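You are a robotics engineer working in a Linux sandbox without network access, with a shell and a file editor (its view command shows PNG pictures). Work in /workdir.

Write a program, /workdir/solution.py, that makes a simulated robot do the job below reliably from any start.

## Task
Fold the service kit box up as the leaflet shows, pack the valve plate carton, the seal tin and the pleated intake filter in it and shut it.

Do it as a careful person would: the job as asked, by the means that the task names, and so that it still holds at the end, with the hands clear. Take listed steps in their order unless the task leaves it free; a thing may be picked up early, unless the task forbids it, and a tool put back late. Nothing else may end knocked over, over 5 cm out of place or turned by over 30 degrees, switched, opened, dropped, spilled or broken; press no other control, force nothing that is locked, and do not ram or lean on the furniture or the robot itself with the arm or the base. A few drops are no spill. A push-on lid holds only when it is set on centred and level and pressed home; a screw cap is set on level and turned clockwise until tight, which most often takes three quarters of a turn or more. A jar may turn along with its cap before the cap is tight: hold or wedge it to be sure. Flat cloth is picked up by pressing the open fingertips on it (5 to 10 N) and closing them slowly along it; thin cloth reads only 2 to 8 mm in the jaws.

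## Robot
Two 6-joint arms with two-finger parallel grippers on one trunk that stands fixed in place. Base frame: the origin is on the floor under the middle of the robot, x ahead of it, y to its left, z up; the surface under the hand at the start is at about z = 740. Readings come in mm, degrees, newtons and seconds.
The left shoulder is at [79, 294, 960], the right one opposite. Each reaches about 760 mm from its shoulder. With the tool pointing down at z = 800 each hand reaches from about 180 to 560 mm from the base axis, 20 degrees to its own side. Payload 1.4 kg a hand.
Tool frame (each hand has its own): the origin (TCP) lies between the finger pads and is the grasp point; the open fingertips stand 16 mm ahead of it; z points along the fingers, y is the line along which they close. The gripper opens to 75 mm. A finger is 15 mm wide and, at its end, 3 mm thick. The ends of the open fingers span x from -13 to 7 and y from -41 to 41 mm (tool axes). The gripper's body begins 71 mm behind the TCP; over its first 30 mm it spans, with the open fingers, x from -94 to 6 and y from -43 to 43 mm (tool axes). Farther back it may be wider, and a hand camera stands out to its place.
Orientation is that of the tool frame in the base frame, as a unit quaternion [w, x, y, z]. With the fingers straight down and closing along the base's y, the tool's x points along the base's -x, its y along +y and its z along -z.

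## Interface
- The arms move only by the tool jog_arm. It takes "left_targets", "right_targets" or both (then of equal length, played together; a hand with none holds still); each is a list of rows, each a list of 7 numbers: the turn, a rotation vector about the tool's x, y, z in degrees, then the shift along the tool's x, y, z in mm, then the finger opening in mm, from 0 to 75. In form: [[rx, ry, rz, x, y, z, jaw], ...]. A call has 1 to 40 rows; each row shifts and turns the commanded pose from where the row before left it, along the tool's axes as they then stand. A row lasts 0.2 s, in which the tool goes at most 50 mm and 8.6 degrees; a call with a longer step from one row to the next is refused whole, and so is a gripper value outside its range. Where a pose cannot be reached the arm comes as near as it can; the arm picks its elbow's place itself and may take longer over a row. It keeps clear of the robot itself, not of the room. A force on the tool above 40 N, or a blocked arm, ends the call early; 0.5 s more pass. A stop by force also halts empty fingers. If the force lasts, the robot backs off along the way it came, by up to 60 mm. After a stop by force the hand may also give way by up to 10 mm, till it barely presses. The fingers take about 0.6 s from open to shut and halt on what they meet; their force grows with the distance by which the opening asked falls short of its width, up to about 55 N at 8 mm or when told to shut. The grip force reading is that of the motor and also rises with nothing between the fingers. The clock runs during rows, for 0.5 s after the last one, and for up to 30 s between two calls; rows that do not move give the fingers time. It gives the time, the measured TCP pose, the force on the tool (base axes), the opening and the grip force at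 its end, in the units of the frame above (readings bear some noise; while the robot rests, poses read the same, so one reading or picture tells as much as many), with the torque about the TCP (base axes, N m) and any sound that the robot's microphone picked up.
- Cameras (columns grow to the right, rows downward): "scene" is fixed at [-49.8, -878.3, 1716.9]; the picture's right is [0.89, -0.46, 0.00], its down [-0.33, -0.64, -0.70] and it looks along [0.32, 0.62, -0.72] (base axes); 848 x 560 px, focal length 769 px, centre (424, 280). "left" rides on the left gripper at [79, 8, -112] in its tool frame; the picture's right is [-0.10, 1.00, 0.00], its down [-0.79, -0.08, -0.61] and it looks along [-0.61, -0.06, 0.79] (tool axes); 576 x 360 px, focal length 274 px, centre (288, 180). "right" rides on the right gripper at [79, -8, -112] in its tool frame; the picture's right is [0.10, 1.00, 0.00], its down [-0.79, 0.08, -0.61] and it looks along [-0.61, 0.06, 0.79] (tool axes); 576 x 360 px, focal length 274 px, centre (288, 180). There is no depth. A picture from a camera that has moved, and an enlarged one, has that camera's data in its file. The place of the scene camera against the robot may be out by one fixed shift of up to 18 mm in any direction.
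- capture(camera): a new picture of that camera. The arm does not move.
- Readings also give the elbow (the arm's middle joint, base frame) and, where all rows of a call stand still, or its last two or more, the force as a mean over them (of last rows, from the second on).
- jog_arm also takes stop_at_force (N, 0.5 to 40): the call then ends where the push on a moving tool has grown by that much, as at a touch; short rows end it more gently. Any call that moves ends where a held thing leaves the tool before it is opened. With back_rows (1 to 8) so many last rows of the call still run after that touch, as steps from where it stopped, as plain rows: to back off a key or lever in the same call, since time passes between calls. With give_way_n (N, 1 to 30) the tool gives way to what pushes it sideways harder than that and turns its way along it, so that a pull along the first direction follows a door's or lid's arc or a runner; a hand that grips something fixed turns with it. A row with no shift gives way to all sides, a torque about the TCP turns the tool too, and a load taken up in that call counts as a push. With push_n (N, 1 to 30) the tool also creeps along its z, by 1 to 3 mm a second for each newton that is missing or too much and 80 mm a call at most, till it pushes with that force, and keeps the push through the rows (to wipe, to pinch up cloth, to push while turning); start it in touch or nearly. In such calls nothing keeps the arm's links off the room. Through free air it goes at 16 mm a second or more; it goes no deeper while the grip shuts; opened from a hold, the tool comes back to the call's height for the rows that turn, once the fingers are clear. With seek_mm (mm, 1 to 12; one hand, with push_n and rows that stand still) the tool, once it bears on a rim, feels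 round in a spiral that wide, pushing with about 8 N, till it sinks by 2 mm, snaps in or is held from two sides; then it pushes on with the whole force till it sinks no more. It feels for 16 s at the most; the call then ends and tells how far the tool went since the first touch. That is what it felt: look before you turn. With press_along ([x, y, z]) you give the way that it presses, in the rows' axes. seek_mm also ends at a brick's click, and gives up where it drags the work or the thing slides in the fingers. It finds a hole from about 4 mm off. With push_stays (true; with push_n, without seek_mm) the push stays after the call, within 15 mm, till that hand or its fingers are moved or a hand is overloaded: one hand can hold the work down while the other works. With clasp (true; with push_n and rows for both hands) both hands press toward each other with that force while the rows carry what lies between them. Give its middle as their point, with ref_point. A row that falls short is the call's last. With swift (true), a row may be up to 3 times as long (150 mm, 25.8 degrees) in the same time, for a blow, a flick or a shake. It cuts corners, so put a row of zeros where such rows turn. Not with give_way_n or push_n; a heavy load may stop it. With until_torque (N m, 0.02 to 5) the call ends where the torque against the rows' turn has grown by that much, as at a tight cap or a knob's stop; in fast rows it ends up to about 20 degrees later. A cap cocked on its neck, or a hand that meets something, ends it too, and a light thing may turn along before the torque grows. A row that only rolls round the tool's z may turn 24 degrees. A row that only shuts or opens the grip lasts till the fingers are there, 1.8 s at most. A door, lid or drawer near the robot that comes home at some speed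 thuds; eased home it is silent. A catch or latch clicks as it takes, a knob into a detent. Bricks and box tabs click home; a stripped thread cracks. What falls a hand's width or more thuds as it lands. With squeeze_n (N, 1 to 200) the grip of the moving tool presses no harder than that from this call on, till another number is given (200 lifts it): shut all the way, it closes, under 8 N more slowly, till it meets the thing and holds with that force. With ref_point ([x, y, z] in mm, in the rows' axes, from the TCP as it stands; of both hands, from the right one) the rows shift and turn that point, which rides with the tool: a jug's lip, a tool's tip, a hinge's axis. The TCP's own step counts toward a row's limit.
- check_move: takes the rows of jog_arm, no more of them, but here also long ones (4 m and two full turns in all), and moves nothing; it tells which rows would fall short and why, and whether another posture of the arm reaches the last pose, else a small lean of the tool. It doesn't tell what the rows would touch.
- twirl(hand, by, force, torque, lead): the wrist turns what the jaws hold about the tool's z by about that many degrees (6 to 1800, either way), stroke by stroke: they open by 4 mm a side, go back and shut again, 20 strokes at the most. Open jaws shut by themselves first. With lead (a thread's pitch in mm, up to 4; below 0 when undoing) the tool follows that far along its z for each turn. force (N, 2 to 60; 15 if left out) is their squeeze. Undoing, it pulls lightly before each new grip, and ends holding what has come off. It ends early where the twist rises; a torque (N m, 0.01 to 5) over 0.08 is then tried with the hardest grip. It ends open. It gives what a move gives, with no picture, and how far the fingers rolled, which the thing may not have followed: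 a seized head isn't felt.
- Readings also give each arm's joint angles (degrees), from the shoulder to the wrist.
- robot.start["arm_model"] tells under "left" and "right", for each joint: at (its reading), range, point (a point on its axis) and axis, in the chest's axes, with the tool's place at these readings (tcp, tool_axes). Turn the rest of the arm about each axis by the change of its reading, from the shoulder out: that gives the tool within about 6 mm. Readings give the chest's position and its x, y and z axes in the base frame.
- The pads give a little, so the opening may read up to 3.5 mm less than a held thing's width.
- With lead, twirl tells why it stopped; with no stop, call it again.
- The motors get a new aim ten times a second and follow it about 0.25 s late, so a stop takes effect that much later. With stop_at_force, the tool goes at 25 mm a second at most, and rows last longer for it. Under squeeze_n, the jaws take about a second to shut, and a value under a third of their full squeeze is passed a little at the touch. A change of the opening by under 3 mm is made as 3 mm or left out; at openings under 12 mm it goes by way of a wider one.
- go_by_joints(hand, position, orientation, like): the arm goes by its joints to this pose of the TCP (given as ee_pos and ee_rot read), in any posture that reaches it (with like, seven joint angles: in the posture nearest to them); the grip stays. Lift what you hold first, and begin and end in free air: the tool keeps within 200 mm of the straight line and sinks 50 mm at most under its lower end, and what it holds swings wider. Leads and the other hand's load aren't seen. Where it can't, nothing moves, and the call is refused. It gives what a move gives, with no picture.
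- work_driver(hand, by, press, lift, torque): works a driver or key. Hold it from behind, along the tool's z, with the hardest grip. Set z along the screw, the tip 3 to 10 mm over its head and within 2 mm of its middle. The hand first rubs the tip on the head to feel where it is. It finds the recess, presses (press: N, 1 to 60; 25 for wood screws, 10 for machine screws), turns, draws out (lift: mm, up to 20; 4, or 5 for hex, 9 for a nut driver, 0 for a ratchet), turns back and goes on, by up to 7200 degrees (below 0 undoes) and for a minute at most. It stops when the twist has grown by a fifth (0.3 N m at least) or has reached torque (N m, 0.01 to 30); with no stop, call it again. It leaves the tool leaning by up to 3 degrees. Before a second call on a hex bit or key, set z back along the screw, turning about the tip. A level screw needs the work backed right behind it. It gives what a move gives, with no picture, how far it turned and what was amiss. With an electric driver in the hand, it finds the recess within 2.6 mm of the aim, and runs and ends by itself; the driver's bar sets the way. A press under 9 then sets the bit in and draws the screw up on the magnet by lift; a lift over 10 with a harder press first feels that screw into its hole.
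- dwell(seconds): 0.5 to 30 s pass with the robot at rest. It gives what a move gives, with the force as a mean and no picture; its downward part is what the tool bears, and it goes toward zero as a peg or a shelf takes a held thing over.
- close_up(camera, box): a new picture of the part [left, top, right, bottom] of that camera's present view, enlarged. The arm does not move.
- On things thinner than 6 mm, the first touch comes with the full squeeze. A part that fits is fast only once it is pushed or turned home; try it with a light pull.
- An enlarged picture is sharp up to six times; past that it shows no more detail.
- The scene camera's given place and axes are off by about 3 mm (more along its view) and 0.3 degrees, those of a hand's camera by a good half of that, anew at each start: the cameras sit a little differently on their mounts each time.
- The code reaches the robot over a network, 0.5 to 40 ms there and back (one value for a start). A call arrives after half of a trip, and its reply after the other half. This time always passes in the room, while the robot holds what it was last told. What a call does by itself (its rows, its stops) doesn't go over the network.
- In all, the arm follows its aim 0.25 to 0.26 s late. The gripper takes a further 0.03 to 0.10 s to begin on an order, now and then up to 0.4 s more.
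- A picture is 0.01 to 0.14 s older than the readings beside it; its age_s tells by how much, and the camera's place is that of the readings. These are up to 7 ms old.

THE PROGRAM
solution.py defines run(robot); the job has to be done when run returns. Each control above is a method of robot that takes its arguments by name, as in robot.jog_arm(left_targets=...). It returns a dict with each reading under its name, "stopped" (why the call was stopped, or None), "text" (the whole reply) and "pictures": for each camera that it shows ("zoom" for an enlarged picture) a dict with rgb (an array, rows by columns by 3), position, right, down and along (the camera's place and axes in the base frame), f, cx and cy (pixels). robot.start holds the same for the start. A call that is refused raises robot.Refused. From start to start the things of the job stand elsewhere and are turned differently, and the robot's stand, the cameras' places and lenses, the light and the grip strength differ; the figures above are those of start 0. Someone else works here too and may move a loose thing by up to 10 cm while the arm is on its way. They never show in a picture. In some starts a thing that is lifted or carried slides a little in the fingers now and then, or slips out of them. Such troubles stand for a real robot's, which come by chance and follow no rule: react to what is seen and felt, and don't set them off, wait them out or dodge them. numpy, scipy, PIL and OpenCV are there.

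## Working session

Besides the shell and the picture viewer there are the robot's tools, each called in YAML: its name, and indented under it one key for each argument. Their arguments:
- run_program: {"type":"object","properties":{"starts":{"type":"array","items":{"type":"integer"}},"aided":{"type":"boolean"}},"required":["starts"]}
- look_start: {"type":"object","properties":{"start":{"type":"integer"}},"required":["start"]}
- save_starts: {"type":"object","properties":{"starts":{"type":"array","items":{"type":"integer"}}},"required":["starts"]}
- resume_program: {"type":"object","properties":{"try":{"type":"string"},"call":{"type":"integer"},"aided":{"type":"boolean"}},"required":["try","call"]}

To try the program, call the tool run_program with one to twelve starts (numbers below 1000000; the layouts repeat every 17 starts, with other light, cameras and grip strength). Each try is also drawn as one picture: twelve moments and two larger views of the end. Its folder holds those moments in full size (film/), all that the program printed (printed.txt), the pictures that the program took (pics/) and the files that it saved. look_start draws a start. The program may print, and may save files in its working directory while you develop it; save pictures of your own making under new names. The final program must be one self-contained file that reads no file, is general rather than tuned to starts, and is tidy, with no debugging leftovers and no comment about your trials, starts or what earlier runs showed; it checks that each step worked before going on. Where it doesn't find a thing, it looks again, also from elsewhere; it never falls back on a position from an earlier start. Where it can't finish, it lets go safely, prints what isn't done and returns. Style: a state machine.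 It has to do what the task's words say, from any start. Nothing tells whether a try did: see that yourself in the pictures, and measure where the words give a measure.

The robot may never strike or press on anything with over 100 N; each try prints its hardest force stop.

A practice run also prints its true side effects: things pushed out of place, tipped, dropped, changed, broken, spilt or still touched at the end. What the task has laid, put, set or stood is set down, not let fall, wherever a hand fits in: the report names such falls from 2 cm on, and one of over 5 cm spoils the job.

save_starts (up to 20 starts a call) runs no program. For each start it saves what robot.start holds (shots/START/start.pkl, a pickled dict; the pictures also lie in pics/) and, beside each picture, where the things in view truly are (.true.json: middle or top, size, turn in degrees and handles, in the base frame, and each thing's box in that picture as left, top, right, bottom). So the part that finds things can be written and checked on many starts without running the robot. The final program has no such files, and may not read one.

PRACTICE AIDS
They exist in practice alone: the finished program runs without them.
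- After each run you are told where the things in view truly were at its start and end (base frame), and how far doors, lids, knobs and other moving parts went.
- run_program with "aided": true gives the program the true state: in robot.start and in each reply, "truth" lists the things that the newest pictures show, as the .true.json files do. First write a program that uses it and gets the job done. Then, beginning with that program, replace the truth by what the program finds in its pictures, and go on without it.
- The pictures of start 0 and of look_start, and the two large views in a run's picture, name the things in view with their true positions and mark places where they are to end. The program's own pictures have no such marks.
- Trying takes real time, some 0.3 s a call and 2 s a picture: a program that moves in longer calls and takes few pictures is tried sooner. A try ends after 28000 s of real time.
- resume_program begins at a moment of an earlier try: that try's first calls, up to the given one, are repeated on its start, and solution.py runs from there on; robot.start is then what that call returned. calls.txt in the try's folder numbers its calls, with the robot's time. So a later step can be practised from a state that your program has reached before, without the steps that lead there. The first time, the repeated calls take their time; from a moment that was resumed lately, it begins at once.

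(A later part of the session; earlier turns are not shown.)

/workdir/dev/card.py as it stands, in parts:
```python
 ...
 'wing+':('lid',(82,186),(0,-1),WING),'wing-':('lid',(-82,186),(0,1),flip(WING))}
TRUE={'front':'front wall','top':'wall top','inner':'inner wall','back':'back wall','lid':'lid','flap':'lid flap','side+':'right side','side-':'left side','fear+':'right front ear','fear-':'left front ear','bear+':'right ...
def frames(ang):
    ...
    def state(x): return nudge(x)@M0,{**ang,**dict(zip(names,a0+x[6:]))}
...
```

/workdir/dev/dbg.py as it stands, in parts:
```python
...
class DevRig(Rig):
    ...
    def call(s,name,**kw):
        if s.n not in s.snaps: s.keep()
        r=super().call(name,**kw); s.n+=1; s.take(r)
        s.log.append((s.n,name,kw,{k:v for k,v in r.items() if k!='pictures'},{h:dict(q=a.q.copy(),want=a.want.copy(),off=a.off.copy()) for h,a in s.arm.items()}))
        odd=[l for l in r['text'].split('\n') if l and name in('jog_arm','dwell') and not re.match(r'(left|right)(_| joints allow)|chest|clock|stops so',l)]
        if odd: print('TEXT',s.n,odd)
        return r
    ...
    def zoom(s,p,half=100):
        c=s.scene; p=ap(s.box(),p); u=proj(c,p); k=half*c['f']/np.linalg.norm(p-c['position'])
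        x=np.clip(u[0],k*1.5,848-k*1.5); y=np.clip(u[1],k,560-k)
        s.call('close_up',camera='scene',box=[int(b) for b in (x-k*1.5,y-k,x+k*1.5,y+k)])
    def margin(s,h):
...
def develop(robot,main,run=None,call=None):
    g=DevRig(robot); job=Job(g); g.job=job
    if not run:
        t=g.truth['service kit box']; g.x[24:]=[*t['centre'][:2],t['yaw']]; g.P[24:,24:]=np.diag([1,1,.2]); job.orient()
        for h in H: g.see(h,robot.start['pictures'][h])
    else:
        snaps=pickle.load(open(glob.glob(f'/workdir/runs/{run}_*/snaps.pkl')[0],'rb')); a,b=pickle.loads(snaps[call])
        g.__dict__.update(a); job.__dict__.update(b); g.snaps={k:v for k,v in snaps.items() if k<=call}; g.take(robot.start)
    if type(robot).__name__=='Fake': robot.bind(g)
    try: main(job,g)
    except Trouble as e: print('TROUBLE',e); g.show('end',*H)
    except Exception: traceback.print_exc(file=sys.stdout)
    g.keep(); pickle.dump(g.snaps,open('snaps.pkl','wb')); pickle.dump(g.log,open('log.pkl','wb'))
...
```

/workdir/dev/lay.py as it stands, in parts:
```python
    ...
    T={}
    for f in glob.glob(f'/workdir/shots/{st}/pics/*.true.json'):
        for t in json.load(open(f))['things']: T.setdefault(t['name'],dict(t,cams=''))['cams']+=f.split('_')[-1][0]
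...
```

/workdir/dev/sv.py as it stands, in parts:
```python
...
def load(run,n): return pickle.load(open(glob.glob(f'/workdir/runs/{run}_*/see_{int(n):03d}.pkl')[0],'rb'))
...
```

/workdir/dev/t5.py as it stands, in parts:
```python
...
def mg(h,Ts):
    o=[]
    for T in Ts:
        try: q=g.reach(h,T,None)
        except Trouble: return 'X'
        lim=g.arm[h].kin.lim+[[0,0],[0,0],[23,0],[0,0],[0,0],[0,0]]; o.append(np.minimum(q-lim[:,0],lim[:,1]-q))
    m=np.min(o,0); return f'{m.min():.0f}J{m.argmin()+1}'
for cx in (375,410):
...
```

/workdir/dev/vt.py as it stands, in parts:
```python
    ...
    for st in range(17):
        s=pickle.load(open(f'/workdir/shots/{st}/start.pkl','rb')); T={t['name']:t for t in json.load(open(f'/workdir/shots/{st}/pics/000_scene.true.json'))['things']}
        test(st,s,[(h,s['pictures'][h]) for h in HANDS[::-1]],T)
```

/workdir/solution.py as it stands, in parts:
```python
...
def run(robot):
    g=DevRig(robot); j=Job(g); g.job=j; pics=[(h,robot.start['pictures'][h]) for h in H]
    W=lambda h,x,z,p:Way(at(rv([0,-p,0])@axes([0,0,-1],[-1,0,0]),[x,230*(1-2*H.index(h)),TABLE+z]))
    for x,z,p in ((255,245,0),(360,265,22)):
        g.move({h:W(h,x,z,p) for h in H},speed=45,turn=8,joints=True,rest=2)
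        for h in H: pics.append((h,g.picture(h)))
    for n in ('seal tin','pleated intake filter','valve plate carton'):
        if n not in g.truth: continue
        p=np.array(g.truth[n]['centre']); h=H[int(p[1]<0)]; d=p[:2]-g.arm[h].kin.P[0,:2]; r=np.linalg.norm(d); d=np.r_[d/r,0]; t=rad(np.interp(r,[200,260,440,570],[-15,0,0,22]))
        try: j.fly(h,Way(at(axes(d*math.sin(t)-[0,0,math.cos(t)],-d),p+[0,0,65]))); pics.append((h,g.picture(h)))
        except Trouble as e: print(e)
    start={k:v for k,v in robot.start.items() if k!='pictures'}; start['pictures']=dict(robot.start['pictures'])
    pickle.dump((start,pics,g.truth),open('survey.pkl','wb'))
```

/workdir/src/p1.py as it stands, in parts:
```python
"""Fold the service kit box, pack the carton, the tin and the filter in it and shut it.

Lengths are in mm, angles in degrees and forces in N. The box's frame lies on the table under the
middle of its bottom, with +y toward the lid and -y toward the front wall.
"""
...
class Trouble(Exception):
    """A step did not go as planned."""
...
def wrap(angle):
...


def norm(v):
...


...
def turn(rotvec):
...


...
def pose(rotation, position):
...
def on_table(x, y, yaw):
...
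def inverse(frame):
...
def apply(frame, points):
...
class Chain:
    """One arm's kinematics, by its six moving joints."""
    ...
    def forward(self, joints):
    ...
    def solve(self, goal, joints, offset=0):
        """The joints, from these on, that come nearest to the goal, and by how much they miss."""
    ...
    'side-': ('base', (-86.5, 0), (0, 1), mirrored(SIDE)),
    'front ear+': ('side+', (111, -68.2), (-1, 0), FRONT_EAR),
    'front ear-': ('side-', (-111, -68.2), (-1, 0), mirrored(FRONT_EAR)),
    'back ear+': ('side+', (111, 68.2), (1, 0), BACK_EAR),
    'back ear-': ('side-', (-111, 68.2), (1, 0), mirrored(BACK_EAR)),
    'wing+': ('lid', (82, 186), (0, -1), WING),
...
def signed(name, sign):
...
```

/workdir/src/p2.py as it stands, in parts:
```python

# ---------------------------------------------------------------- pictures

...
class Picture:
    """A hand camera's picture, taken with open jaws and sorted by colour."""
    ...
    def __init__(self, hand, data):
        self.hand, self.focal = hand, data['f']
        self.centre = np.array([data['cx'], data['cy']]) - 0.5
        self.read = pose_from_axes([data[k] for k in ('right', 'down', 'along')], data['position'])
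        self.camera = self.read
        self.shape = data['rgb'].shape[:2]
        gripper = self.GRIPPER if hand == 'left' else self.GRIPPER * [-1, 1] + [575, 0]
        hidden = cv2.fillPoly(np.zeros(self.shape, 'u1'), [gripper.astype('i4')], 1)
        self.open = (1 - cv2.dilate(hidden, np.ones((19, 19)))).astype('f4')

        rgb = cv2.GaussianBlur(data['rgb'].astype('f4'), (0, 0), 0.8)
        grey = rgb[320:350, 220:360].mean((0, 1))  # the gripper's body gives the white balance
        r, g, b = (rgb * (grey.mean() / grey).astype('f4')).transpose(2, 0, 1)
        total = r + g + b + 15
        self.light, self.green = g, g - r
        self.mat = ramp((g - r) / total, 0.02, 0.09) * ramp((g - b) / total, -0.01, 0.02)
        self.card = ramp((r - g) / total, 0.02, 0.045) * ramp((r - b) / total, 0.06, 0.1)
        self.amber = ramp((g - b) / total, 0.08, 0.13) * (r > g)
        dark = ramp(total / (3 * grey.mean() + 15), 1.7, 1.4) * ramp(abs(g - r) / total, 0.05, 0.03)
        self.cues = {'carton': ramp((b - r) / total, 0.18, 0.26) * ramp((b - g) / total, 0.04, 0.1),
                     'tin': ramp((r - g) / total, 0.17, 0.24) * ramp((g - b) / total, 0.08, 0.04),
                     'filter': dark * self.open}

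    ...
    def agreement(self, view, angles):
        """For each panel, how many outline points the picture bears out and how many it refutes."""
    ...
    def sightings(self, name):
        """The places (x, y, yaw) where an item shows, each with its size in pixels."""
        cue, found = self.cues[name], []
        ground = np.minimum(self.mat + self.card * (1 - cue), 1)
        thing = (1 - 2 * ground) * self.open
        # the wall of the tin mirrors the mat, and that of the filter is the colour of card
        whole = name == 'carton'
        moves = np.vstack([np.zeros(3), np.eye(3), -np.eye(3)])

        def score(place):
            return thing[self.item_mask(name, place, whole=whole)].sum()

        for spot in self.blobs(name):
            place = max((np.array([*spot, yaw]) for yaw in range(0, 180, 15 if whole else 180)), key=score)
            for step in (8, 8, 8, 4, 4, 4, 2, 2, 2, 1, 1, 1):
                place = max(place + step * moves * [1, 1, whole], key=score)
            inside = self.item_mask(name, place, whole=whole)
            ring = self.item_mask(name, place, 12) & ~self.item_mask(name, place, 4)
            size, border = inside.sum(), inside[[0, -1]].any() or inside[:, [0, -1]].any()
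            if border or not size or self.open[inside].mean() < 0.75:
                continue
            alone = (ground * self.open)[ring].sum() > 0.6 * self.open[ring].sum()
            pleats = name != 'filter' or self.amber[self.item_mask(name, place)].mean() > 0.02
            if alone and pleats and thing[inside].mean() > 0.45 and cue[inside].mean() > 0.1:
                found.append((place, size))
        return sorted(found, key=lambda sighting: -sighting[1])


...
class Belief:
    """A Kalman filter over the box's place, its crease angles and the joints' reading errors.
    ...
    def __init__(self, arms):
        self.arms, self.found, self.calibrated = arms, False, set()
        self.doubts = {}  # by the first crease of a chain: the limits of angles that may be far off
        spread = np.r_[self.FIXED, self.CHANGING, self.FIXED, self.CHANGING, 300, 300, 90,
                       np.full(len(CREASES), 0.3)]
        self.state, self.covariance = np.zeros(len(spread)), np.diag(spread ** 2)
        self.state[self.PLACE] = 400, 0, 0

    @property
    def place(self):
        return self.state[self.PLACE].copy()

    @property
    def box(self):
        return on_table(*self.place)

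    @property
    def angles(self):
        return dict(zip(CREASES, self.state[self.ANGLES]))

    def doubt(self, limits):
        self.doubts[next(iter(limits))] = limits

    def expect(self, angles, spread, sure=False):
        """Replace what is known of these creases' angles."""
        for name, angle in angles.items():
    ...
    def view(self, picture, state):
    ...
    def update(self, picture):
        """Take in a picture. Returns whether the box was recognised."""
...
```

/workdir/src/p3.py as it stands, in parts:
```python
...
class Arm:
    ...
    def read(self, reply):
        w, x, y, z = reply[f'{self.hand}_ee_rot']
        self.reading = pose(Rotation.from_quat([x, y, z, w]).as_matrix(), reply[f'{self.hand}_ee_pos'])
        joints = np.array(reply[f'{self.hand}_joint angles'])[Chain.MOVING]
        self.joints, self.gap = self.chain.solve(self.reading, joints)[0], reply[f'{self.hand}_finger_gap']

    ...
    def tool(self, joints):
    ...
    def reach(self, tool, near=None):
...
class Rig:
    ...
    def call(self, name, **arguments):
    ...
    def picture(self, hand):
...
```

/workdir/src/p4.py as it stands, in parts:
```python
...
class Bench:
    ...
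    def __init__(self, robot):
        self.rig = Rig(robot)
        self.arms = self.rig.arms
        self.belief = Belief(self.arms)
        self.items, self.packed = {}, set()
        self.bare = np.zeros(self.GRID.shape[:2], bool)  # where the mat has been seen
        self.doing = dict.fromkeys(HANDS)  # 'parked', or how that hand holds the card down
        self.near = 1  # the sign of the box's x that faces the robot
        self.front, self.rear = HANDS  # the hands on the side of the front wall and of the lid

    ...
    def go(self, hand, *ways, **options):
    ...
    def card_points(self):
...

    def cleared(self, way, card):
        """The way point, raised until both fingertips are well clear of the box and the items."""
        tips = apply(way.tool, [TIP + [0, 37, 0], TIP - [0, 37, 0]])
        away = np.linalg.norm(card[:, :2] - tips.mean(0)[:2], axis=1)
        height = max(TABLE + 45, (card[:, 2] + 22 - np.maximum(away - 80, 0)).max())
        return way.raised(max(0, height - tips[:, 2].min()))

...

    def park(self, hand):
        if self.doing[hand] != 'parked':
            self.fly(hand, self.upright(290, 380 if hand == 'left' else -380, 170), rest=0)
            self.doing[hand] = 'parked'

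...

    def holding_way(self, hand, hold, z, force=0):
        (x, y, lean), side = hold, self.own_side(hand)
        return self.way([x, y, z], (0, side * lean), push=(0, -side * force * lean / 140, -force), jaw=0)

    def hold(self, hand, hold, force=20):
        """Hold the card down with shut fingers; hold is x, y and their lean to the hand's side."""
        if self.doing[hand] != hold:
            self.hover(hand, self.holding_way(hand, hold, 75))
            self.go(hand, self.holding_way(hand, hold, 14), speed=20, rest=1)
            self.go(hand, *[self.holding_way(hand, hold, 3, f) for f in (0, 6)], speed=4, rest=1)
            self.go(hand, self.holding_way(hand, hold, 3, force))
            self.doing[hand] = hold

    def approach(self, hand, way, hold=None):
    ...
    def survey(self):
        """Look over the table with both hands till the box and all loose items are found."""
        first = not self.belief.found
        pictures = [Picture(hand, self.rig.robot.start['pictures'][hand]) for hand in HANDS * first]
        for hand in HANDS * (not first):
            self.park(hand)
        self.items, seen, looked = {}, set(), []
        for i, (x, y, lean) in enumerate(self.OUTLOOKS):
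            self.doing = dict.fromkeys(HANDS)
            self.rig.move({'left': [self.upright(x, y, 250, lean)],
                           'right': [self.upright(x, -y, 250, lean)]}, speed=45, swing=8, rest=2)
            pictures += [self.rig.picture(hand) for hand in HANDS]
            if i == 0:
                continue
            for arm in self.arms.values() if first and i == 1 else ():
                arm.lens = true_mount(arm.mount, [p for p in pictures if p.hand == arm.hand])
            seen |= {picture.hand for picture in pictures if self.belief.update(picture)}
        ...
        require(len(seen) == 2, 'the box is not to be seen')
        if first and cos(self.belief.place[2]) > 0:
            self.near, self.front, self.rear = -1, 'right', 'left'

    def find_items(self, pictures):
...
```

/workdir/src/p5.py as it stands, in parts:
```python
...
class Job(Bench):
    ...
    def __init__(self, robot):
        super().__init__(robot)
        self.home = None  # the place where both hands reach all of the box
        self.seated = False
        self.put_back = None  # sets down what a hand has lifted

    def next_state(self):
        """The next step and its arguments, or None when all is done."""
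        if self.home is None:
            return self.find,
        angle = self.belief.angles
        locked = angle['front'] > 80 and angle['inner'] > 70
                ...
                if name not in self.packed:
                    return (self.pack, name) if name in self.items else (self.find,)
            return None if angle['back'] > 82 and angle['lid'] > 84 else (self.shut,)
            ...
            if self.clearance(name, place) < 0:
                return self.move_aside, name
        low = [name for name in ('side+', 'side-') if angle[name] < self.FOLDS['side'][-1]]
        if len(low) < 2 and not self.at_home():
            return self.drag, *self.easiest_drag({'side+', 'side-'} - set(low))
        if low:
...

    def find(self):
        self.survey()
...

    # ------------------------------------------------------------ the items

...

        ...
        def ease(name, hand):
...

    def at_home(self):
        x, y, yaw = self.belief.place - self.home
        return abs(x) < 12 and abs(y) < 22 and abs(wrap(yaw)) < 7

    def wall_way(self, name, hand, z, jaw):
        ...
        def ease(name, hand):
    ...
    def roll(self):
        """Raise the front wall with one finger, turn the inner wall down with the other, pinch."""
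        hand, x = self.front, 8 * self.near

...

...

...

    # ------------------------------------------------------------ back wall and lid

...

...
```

View /workdir/v/a.png

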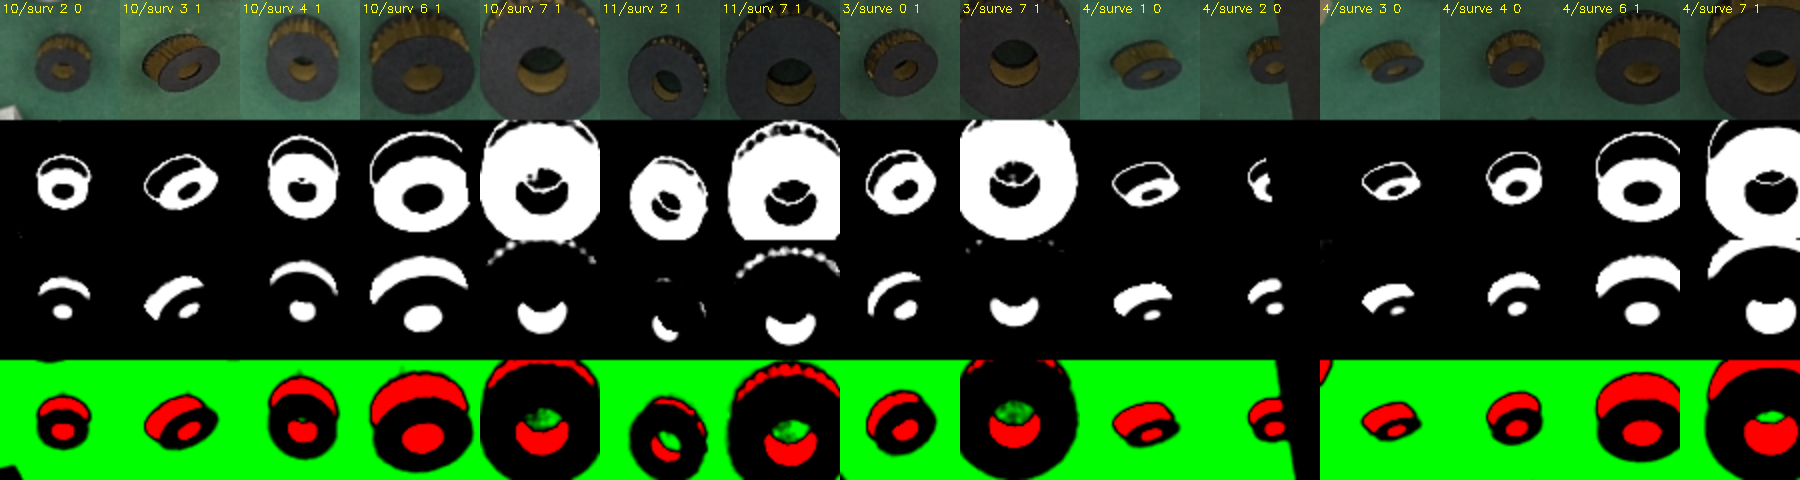

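```bash
cd /workdir; sed -i 's/thing\[inside\].mean() > 0.45/thing[inside].mean() > 0.25/' src/p2.py
cat > build.py <<'E'
#!/usr/bin/env python3
"""build.py [dev [RUN CALL]] [extra.py] -> solution.py"""
import sys
a=sys.argv[1:]; s=''.join(open(f'/workdir/src/p{i}.py').read() for i in range(1,6))
if a and a[0]=='dev':
    s+='\n\n'+open('/workdir/dev/tail.py').read()
    for x in a[1:]:
        s+=open(x).read() if x.endswith('.py') else x+'\n'
open('/workdir/solution.py','w').write(s); print(len(s.split('\n')),'lines')
E
cat > dev/tail.py <<'E'
# ---- development tail: logs to files, snapshots, resume
import sys, pickle, glob, traceback, time
RESUME=None; STOP=None; HOOK=None; EXTRA=None
TRUE={'front':'front wall','top':'wall top','inner':'inner wall','back':'back wall','lid':'lid','flap':'lid flap','side+':'right side','side-':'left side','front ear+':'right front ear','front ear-':'left front ear','back ear+':'right back ear','back ear-':'left back ear','wing+':'right lid wing','wing-':'left lid wing'}
LONG={'carton':'valve plate carton','tin':'seal tin','filter':'pleated intake filter'}
class Dev:
    n=0; truth={}; shown={}; job=None; log=None; snaps={}; looks={}; clock=0; states=0; troubles=[]; moves=[]
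def out(*a): print(*a,file=Dev.log,flush=True)
def I(v): return ','.join(f'{x:.0f}' for x in v).replace('-0,','0,')
def brief(n): return n.replace('front ear','fe').replace('back ear','be')
def tang(): return {k:Dev.truth[n]['now'] for k,n in TRUE.items() if n in Dev.truth}
def changes():
    o=''; now={k:np.array([v]) for k,v in tang().items()}
    for k,n in {'box':'service kit box',**LONG}.items():
        t=Dev.truth.get(n)
        if t: now[k]=np.array([*t['centre'],t['yaw']%360 if k=='box' else t['tilt']])
    for k,v in now.items():
        if abs(v-Dev.shown.get(k,0)).max()>(2.5 if len(v)>1 else 1.9): Dev.shown[k]=v; o+=f' {brief(k)}={I(v)}'
    return o
class Proxy:
    def __init__(s,robot): s.r=robot; s.start=robot.start; s.Refused=robot.Refused; s.take(robot.start)
    def take(s,r):
        for t in r.get('truth',[]): Dev.truth[t['name'].replace('service kit box ','')]=t
        Dev.clock=r.get('clock',Dev.clock)
    def __getattr__(s,name):
        def f(**k):
            r=getattr(s.r,name)(**k); Dev.n+=1; s.take(r)
            odd=[l for l in r['text'].split('\n') if l and name in('jog_arm','dwell') and not re.match(r'(left|right)(_| joints allow)|chest|clock|stops so',l)]
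            if odd: out('  TEXT',Dev.n,*[re.sub(r'approached as far as the arm can|; the commanded pose is now the measured one|\(the readings.*?\)','',l) for l in odd])
            return r
        return f
def caller():
    f=sys._getframe(2); names=[]
    while f:
        if f.f_code.co_name in vars(Job) or f.f_code.co_name in('hold','park','survey'): names.append(f'{f.f_code.co_name}:{f.f_lineno}')
        f=f.f_back
    return names[0] if names else '?'
def logged(name):
    real=getattr(Rig,name)
    def f(s,first,*a,**k):
        try: return real(s,first,*a,**k)
        finally:
            B=Dev.job.belief.box; o=f' {Dev.n} {caller()}'+('' if name=='move' else ' '+name)
            for h in (first if name=='move' else [first] if name!='wait' else []):
                arm=s.arms[h]; p=apply(arm.tool(arm.joints),arm.point); o+=f' {h[0]}[{I(apply(inverse(B),p))}] e[{I((p-arm.way().spot)@B[:3,:3])}]'+(f' f[{I(arm.push@B[:3,:3])}]' if arm.push.any() else '')+f' g{arm.gap:.0f}'
                if not arm.push.any() and abs(arm.sent-arm.joints).max()>4: o+=f' lag[{I(arm.sent-arm.joints)}]'
            out(o+' |'+changes())
            if HOOK: HOOK(Dev.job,o)
    setattr(Rig,name,f)
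for _n in('move','grip','wait'): logged(_n)
def _update(s,picture,real=Belief.update):
    arm=s.arms[picture.hand]; doubted=[n for d in s.doubts.values() for n in d]; t0=time.time()
    Dev.looks[Dev.n,picture.hand]=copy.deepcopy(dict(belief={k:v for k,v in vars(s).items() if k!='arms'},arm={k:v for k,v in vars(arm).items() if k!='chain'},true=tang()))
    ok=real(s,picture); r,w=picture.agreement(*s.view(picture,s.state)); t=Dev.truth.get('service kit box'); T=tang()
    o=f"  look {Dev.n} {picture.hand[0]} {'' if ok else 'FAILED '}{r.sum()}/{w.sum()}"+(f" box{I(np.r_[s.place[:2]-t['centre'][:2],wrap(s.place[2]-t['yaw'])])}" if t else f' at {I(s.place)}')
    o+=''.join(f' {brief(n)}={v:.0f}'+(f'({T[n]:.0f})' if n in T else '') for n,v in s.angles.items() if n in doubted or abs(v-T.get(n,v))>6)
    out(o+(f' {time.time()-t0:.0f}s' if time.time()-t0>2 else '')); return ok
Belief.update=_update
def zoom(job,p,half=100):
    c=Dev.scene; d=apply(job.belief.box,p)-c['position']; z=d@c['along']; u=np.array([c['cx']+c['f']*(d@c['right'])/z,c['cy']+c['f']*(d@c['down'])/z]); k=min(half*c['f']/norm(d),270)
    x=np.clip(u[0],k*1.5,848-k*1.5); y=np.clip(u[1],k,560-k); job.rig.call('close_up',camera='scene',box=[int(b) for b in (x-k*1.5,y-k,x+k*1.5,y+k)])
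def snapshot(job):
    Dev.snaps[Dev.n]=pickle.dumps(dict(job={k:v for k,v in vars(job).items() if k not in('rig','arms','belief','put_back')},belief={k:v for k,v in vars(job.belief).items() if k!='arms'},
        arms={h:{k:v for k,v in vars(a).items() if k!='chain'} for h,a in job.arms.items()},chains={h:vars(a.chain) for h,a in job.arms.items()},scene=Dev.scene))
def _next(s,real=Job.next_state):
    snapshot(s); state=real(s); name=state and ' '.join(map(str,[state[0].__name__,*state[1:]])); Dev.states+=1
    out(f'== {Dev.n} t={Dev.clock:.0f} {name}'+(f' items {[(k,I(v)) for k,v in s.items.items()]}' if state and state[0].__name__ in('move_aside','pack') else ''))
    if STOP and state and STOP(s,name): return None
    return state
Job.next_state=_next
def _recover(s,real=Job.recover):
    out('TROUBLE',Dev.n,sys.exc_info()[1]); real(s)
Job.recover=_recover
def run(robot):
    Dev.log=open('log.txt','w'); robot=Proxy(robot)
    if RESUME:
        snaps=pickle.load(open(glob.glob(f'/workdir/runs/{RESUME[0]}*/snaps.pkl')[0],'rb')); d=pickle.loads(snaps[RESUME[1]]); Dev.n=RESUME[1]; Dev.scene=d['scene']
        job=Job.__new__(Job); job.rig=Rig.__new__(Rig); job.rig.robot=robot; job.arms=job.rig.arms={}; job.put_back=None
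        for h in HANDS:
            a=job.arms[h]=Arm.__new__(Arm); vars(a).update(d['arms'][h]); a.chain=Chain.__new__(Chain); vars(a.chain).update(d['chains'][h])
        job.belief=Belief(job.arms); vars(job.belief).update(d['belief']); vars(job).update(d['job']); Dev.snaps={k:v for k,v in snaps.items() if k<=Dev.n}
    else:
        job=Job(robot); Dev.scene={k:v for k,v in robot.start['pictures']['scene'].items() if k!='rgb'}
    Dev.job=job
    if hasattr(robot.r,'bind'): robot.r.bind(job)
    try:
        if EXTRA: EXTRA(job)
        else: job.run()
    except Exception: traceback.print_exc(file=sys.stdout); traceback.print_exc(file=Dev.log)
    snapshot(job); pickle.dump(Dev.snaps,open('snaps.pkl','wb')); pickle.dump(Dev.looks,open('looks.pkl','wb'))
    out('END',Dev.n,Dev.clock,{brief(k):round(v) for k,v in tang().items()}); print('end: calls',Dev.n,'clock',Dev.clock,'states',Dev.states)
E
cat > dev/dry.py <<'E'
# dry run of solution.py (dev build) on ideal kinematics: dry.py START [dx dy]
import sys,os,json,pickle
os.makedirs('/tmp/dry',exist_ok=True); os.chdir('/tmp/dry')
exec(open('/workdir/solution.py').read())
class Fake:
    Refused=KeyError
    def __init__(s,st):
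        s.start=pickle.load(open(f'/workdir/shots/{st}/start.pkl','rb')); s.t=0; s.warn={}
        s.start['truth']=[t for f in glob.glob(f'/workdir/shots/{st}/pics/*.true.json') for t in json.load(open(f))['things']]
    def bind(s,job): s.g=job; s.T={h:a.command.copy() for h,a in job.arms.items()}; s.q={h:a.joints.copy() for h,a in job.arms.items()}; s.jaw={h:a.jaw for h,a in job.arms.items()}
    def reply(s):
        r={'text':'','stopped':None,'clock':s.t,'pictures':{}}
        for h in HANDS:
            a=s.g.arms[h]; w=a.wanted; T=a.chain.forward(w); x,y,z,k=Rotation.from_matrix(T[:3,:3]).as_quat(); q=np.zeros(7); q[Chain.MOVING]=w
            r.update({h+'_ee_pos':T[:3,3],h+'_ee_rot':[k,x,y,z],h+'_joint angles':q,h+'_finger_gap':s.jaw[h] or 55})
        return r
    def jog_arm(s,left_targets=None,right_targets=None,**kw):
        R={h:r for h,r in zip(HANDS,(left_targets,right_targets)) if r}; worst={}
        for i in range(len(next(iter(R.values())))):
            for h,rows in R.items():
                r=rows[i]; assert norm(r[:3])<8.6 and norm(r[3:6])<50; s.T[h]=s.T[h]@pose(turn(r[:3]),r[3:6]); s.jaw[h]=r[6]; k=s.g.arms[h].chain; s.q[h],e=k.solve(s.T[h],s.q[h])
                m=np.minimum(s.q[h]-k.low,k.high-s.q[h])
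                if m.min()<3: worst[h[0]+f' J{m.argmin()+1}']=1
                if s.q[h][2]<30: worst[h[0]+' J3']=min(round(s.q[h][2]),worst.get(h[0]+' J3',99))
                x,y,z=apply(s.T[h],Arm.BULK[:,:3]).T; c=np.linalg.norm(np.maximum([x-158,abs(y)-436,abs(z-848)-23],0),axis=0)-Arm.BULK[:,3]
                if c.min()<10: worst[h[0]+' plate']=min(round(c.min()),worst.get(h[0]+' plate',99))
            d=min(norm(apply(s.T['left'],[-43.6,0,-a])-apply(s.T['right'],[-43.6,0,-b])) for a in (170,240) for b in (170,240))
            if d<165: worst['guard']=min(round(d),worst.get('guard',999))
            s.t+=.2
        s.t+=.5
        if worst:
            out('   !!',worst)
            for k,v in worst.items(): key=(LAST[0],k); s.warn[key]=min(v,s.warn.get(key,999))
        return s.reply()
    def dwell(s,seconds): s.t+=seconds; return s.reply()
    def capture(s,camera): r=s.reply(); r['pictures'][camera]=s.start['pictures'][camera]; return r
    def close_up(s,**k): return s.reply()
LAST=['']
def require(ok,why):
    if not ok and ('reach' in why or 'get to' in why): raise Trouble(why)
def upd(s,p):
    p.joints=s.arms[p.hand].joints
    if not s.found: t=Dev.truth['service kit box']; s.state[s.PLACE]=*np.add(t['centre'][:2],OFF),t['yaw']; s.found=True
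    return True
def sight(s,name):
    t=Dev.truth.get(LONG[name],dict(centre=[350,300],yaw=0)); return [(Dev.job.items.get(name,np.array([*t['centre'][:2],t['yaw']])),100)]
def nx(s,real=Job.next_state):
    st=real(s); LAST[0]=st and ' '.join(map(str,[st[0].__name__,*st[1:]])); s.bare[8:55,:]=s.bare[55:115,:]=True; SEQ.append(LAST[0]); return st
Belief.update=upd; Picture.sightings=sight; true_mount=lambda m,p:m; Job.next_state=nx; Arm.GIVE=0; Arm.learn_friction=lambda s,b:None
OFF=[float(x) for x in sys.argv[2:4]] or [0,0]
for st in sys.argv[1].split(','):
    Dev.n=0; Dev.truth={}; Dev.shown={}; Dev.states=0; SEQ=[]; f=Fake(st); print('==',st,end=' '); run(f)
    print('  ',[x for x in SEQ if x and re.match('move|drag|pry side',x)]); print('  ',' ; '.join(f'{a}: {b} {v}' for (a,b),v in f.warn.items()))
E
python build.py dev; time python dev/dry.py 6; grep == /tmp/dry/log.txt | tr '\n' ' '
```

```text
1708 lines
== 6 end: calls 423 clock 626.6000000000057 states 27
   ['move_aside filter', 'pry side- right', 'drag side- right', 'pry side+ right']
   pry side+ right: r plate 10 ; roll: guard 163 ; seat: guard 159 ; fold wing+ right: r plate 6 ; shut: r J4 1
== 0 t=0 find == 6 t=3 move_aside filter items [('carton', '414,-471,103'), ('tin', '338,272,96'), ('filter', '457,211,125')] == 20 t=21 pry side- right == 38 t=42 fold side- right == 64 t=78 drag side- right == 73 t=92 pry side+ right == 90 t=108 fold side+ right == 116 t=144 turn_ear back -1 == 124 t=162 turn_ear back 1 == 132 t=181 turn_ear front -1 == 147 t=216 turn_ear front 1 == 155 t=234 rock == 170 t=257 curl == 184 t=280 roll == 207 t=314 seat == 213 t=329 pry wing+ right == 231 t=350 pry wing- right == 248 t=365 pry flap right == 265 t=383 fold wing+ right == 292 t=424 fold wing- right == 313 t=452 fold flap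 right == 331 t=477 tip == 348 t=506 pack carton items [('carton', '414,-471,103'), ('tin', '338,272,96'), ('filter', '450,240,0')] == 364 t=530 pack tin items [('tin', '338,272,96'), ('filter', '450,240,0')] == 381 t=555 pack filter items [('filter', '450,240,0')] == 397 t=575 shut == 421 t=622 None 
real	0m5.462s
user	0m5.329s
sys	0m0.259s
```

```bash
cd /workdir
wc -l src/*.py; time python dev/dry.py 0,1,2,3,4,5,7,8,9,10,11,12,13,14,15,16 | sed 's/pry //g; s/move_aside/mv/g; s/ right/R/g; s/ left/L/g; s/end: calls//; s/clock.*states//' | cut -c1-330
```

```text
  228 src/p1.py
  401 src/p2.py
  246 src/p3.py
  167 src/p4.py
  572 src/p5.py
 1614 total
== 0  422  27
   ['mv filter', 'side-L', 'drag side-R', 'side+R']
   side+R: r plate 4 ; fold side+R: r plate 8 ; roll: guard 164 ; seat: guard 159 ; wing+R: r plate 10 ; fold wing+R: r plate 0 ; shut: r J4 1
== 1  436  28
   ['mv tin', 'mv filter', 'side-R', 'drag side-R', 'side+R']
   side+R: r plate 5 ; fold side+R: r plate 8 ; roll: guard 164 ; seat: guard 159 ; wing+R: r plate 10 ; fold wing+R: r plate 0 ; shut: r J4 1
== 2  438  28
   ['mv carton', 'mv filter', 'side-R', 'drag side-L', 'side+R']
   fold side-R: l plate 8 ; side+R: r plate 4 ; fold side+R: r plate 8 ; roll: guard 164 ; seat: guard 159 ; wing+R: r plate 10 ; fold wing+R: r plate 0 ; pack tin: l plate -14 ; shut: r J4 1
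== 3  424  27
   ['mv carton', 'side+L', 'drag side+L', 'side-R']
   side-R: r J3 23 ; roll: guard 163 ; seat: guard 159 ; shut: r J4 1
== 4 side+L failed: theL hand cannot reach [423.  59. 769.]
side+L failed: theL hand cannot reach [423.  59. 769.]
side+L failed: theL hand cannot reach [423.  59. 769.]
side+L failed: theL hand cannot reach [423.  59. 769.]
side+L failed: theL hand cannot reach [423.  59. 769.]
side+L failed: theL hand cannot reach [423.  59. 769.]
side+L failed: theL hand cannot reach [423.  59. 769.]
Not done: no success with side+L - the box is not shut; not packed: carton, tin, filter
 164  9
   ['side+L', 'side+L', 'side+L', 'side+L', 'side+L', 'side+L', 'side+L', 'side+L']
   side+L: l J4 1
== 5  410  26
   ['side+L', 'drag side+L', 'side-R']
   side-R: r J3 22 ; turn_ear back 1: r J6 1 ; roll: guard 163 ; seat: guard 159 ; shut: r J4 1
== 7  409  26
   ['side-R', 'drag side-R', 'side+R']
   side+R: r plate 4 ; fold side+R: r plate 8 ; roll: guard 164 ; seat: guard 159 ; wing+R: r plate 10 ; fold wing+R: r plate 0 ; pack carton: r plate -2 ; shut: r J4 1
== 8  424  27
   ['mv filter', 'side+R', 'drag side+L', 'side-R']
   side-R: r J3 22 ; roll: guard 163 ; seat: guard 159 ; shut: r J4 1
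== 9  423  27
   ['mv filter', 'side-R', 'drag side-R', 'side+R']
   side+R: r plate 4 ; fold side+R: r plate 8 ; roll: guard 164 ; seat: guard 159 ; wing+R: r plate 10 ; fold wing+R: r plate 0 ; pack tin: l plate -15 ; shut: r J4 1
== 10  437  28
   ['mv tin', 'mv filter', 'side-R', 'drag side-R', 'side+R']
   fold side-R: l plate -3 ; drag side-R: l plate -3 ; side+R: r plate 4 ; fold side+R: r plate 8 ; roll: guard 164 ; seat: guard 159 ; wing+R: r plate 10 ; fold wing+R: r plate 0 ; shut: r J4 1
== 11 fold side+R failed: theL hand cannot reach [ 418. -112.  828.]
fold side+R failed: theL hand cannot reach [ 418. -112.  828.]
fold side+R failed: theL hand cannot reach [ 418. -112.  828.]
fold side+R failed: theL hand cannot reach [ 418. -112.  828.]
fold side+R failed: theL hand cannot reach [ 418. -112.  828.]
fold side+R failed: theL hand cannot reach [ 418. -112.  828.]
fold side+R failed: theL hand cannot reach [ 418. -112.  828.]
Not done: no success with mv tin - the box is not shut; not packed: carton, tin, filter
 286  24
   ['mv tin', 'mv filter', 'side+R', 'mv tin', 'mv filter', 'mv tin', 'mv filter', 'mv tin', 'mv filter', 'mv tin', 'mv filter', 'mv tin', 'mv filter', 'mv tin', 'mv filter', 'mv tin']
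   
== 12  423  27
   ['mv tin', 'side+L', 'drag side+L', 'side-R']
   side-R: r J3 22 ; roll: guard 163 ; seat: guard 159 ; shut: r J4 1
== 13  439  28
   ['mv tin', 'mv filter', 'side+R', 'drag side+R', 'side-L']
   side-L: l plate 4 ; fold side-L: l plate 8 ; roll: guard 164 ; seat: guard 159 ; wing-L: l plate 10 ; fold wing-L: l plate 0 ; shut: l J4 1
== 14  410  26
   ['side+L', 'drag side+L', 'side-R']
   side-R: r J3 23 ; turn_ear back 1: r J6 1 ; roll: guard 163 ; seat: guard 159 ; shut: r J4 1
== 15  410  26
   ['side+R', 'drag side+L', 'side-R']
   fold side+R: l J3 24 ; fold side+R: l J4 1 ; drag side+L: l J3 19 ; drag side+L: l J4 1 ; side-R: r J3 22 ; roll: guard 163 ; seat: guard 159 ; shut: r J4 1
== 16 pack carton failed: theR hand cannot reach [ 513. -200.  903.]
 419  27
   ['side+R', 'drag side+L', 'side-R']
   side-R: r J3 22 ; turn_ear back 1: r J6 1 ; roll: guard 163 ; seat: guard 159 ; shut: r J4 1
real	1m29.184s
user	1m26.164s
sys	0m2.523s
```

```bash
cd /workdir; python - <<'E'
s=open('src/p4.py').read()
a=s.index("    def cleared(self"); b=s.index("    def park(self")
s=s[:a]+'''    def cleared(self, arm, joints, card, jaw=None):
        """The way point at these joints, raised clear of the box, the items and the stand."""
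        tool = arm.tool(joints)
        tips = apply(tool, [TIP + [0, 37, 0], TIP - [0, 37, 0]])
        away = np.linalg.norm(card[:, :2] - tips.mean(0)[:2], axis=1)
        height = max(TABLE + np.interp(tool[0, 3], [260, 300], [75, 45]),
                     (card[:, 2] + 22 - np.maximum(away - 80, 0)).max())
        tool[2, 3] += max(0, height - tips[:, 2].min())
        return Way(arm.tool(arm.solve(tool, joints)[0]), jaw=jaw)

    def fly(self, hand, way, rest=2, speed=40):
        """Up, across by the joints and down to a way point."""
        arm, card = self.arms[hand], self.card_points()
        first, last = arm.wanted, arm.reach(way.tool)
        between = np.linspace(first, last, 2 + int(abs(last - first).max() / 9))[1:]
        path = [self.cleared(arm, joints, card, way.jaw) for joints in between]
        unload = [arm.way()] if arm.push.any() else []
        self.go(hand, *unload, self.cleared(arm, first, card), *path, way, speed=speed, swing=8.4,
                rest=rest)

'''+s[b:]
a=s.index("    def holding_way(self"); b=s.index("    def hold(self")
s=s[:a]+'''    def holding_way(self, hand, hold, z, force=0):
        """The hand leans to its own side, and toward or away from the robot if the arm needs it."""
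        (x, y, lean), side = hold, 1 if hand == 'left' else -1
        frame = on_table(*apply(self.belief.box, [x, y, 0])[:2], 0)

        def way(tilt, z, force=0):
            push = -force * np.array([tilt / 140, side * lean / 140, 1])
            return self.way([0, 0, z], (tilt, side * lean), (-1, 0), push, 0, frame=frame)

        tilt = max((0, 12, -12, -24), key=lambda t: min(8, self.arms[hand].ease(way(t, 3), way(t, 75))))
        return way(tilt, z, force)

'''+s[b:]
open('src/p4.py','w').write(s)
s=open('src/p5.py').read()
s=s.replace("""        self.home = None  # the place where both hands reach all of the box
""","")
s=s.replace("""        if self.home is None:
            return self.find,
""","""        if not self.surveyed:
            return self.survey,
""").replace("else (self.find,)","else (self.survey,)")
a=s.index("    def find(self):"); b=s.index("    # ------------------------------------------------------------ the items")
s=s[:a]+s[b:]
s=s.replace("""        if len(low) < 2 and not self.at_home():
""","""        if len(low) < 2 and not self.at_home(bool(low) or locked and self.seated):
""")
s=s.replace('''    def at_home(self):
        x, y, yaw = self.belief.place - self.home
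        return abs(x) < 12 and abs(y) < 22 and abs(wrap(yaw)) < 7
''','''    @property
    def home(self):
        """The place where the hands best reach what is still to be folded."""
        far_side = self.belief.angles[signed('side', -self.near)]
        return np.array([366 if far_side < 45 else 386, -25 * self.near, 90 + 90 * self.near])

    def at_home(self, exactly):
        x, y, yaw = self.belief.place - self.home
        return abs(x) < (12 if exactly else 28) and abs(y) < 25 and abs(wrap(yaw)) < 8
''')
open('src/p5.py','w').write(s)
s=open('src/p4.py').read()
s=s.replace("self.items, self.packed = {}, set()\n","self.items, self.packed, self.surveyed = {}, set(), False\n")
s=s.replace("""        if first and cos(self.belief.place[2]) > 0:
            self.near, self.front, self.rear = -1, 'right', 'left'
""","""        if not self.surveyed and cos(self.belief.place[2]) > 0:
            self.near, self.front, self.rear = -1, 'right', 'left'
        self.surveyed = True
""")
open('src/p4.py','w').write(s)
E
python build.py dev; time python dev/dry.py 2,3,5,9,10,11,15,16 | sed 's/pry //g; s/move_aside/mv/g; s/ right/R/g; s/ left/L/g; s/end: calls//; s/clock.*states//' | cut -c1-330; grep -B1 -A1 '!!' /tmp/dry/log.txt | tail -22 | cut -c1-120
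```

```text
1719 lines
== 2  436  28
   ['mv carton', 'side-R', 'mv filter', 'drag side-L', 'side+R']
   roll: guard 163 ; seat: guard 159 ; fold wing+R: r plate 8 ; pack tin: l plate -14 ; shut: r J4 1
== 3  432  28
   ['mv carton', 'side+L', 'drag side+L', 'side-R', 'drag side-R']
   turn_ear front 1: l J6 1 ; roll: guard 164 ; seat: guard 159 ; fold wing+R: r plate 8 ; shut: r J4 1
== 5  418  27
   ['side+L', 'drag side+L', 'side-R', 'drag side-R']
   turn_ear front 1: l J6 1 ; roll: guard 164 ; seat: guard 159 ; fold wing+R: r plate 8 ; shut: r J4 1
== 9  423  27
   ['mv filter', 'side-R', 'drag side-R', 'side+R']
   roll: guard 163 ; seat: guard 159 ; fold wing+R: r plate 8 ; pack tin: l plate -15 ; shut: r J4 1
== 10  437  28
   ['mv tin', 'mv filter', 'side-R', 'drag side-R', 'side+R']
   roll: guard 163 ; seat: guard 159 ; fold wing+R: r plate 8 ; shut: r J4 1
== 11  439  28
   ['mv tin', 'mv filter', 'side+R', 'drag side+R', 'side-L']
   roll: guard 163 ; seat: guard 159 ; fold wing-L: l plate 8 ; shut: l J4 1
== 15  418  27
   ['side+R', 'drag side+L', 'side-R', 'drag side-R']
   turn_ear front 1: l J6 1 ; roll: guard 164 ; seat: guard 159 ; fold wing+R: r plate 8 ; shut: r J4 1
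== 16  418  27
   ['side+R', 'drag side+L', 'side-R', 'drag side-R']
   turn_ear front 1: l J6 1 ; roll: guard 164 ; seat: guard 159 ; fold wing+R: r plate 8 ; pack carton: r J4 1 ; pack carton: r J3 21 ; shut: r J4 1
   !! {'l J6': 1}
 137 turn_ear:1407 l[88,-104,31] e[0,0,0] g44 |
--
 187 roll:1494 l[8,-43,25] e[0,0,0] f[0,0,-5] g33 |
   !! {'guard': 164}
 188 roll:1497 l[8,-61,7] e[0,0,0] f[0,0,-7] g27 |
--
== 194 t=302 seat
   !! {'guard': 159}
 195 park:949 r[76,355,170] e[0,0,0] g75 |
--
 267 fold:1306 r[127,212,68] e[0,0,0] g36 |
   !! {'r plate': 8}
 269 stroke:1332 r[129,212,6] e[0,0,0] g36 |
--
== 343 t=504 pack carton items [('carton', '540,-422,66'), ('tin', '525,221,13'), ('filter', '608,147,64')]
   !! {'r J4': 1, 'r J3': 21}
 344 pick:1181 r[-153,399,80] e[0,0,0] g75 |
--
 397 raise_back:1575 l[0,-66,53] e[0,0,0] f[0,3,-18] g55 |
   !! {'r J4': 1}
 398 raise_back:1577 r[0,290,110] e[0,0,0] g58 |
real	0m45.650s
user	0m44.266s
sys	0m1.496s
```

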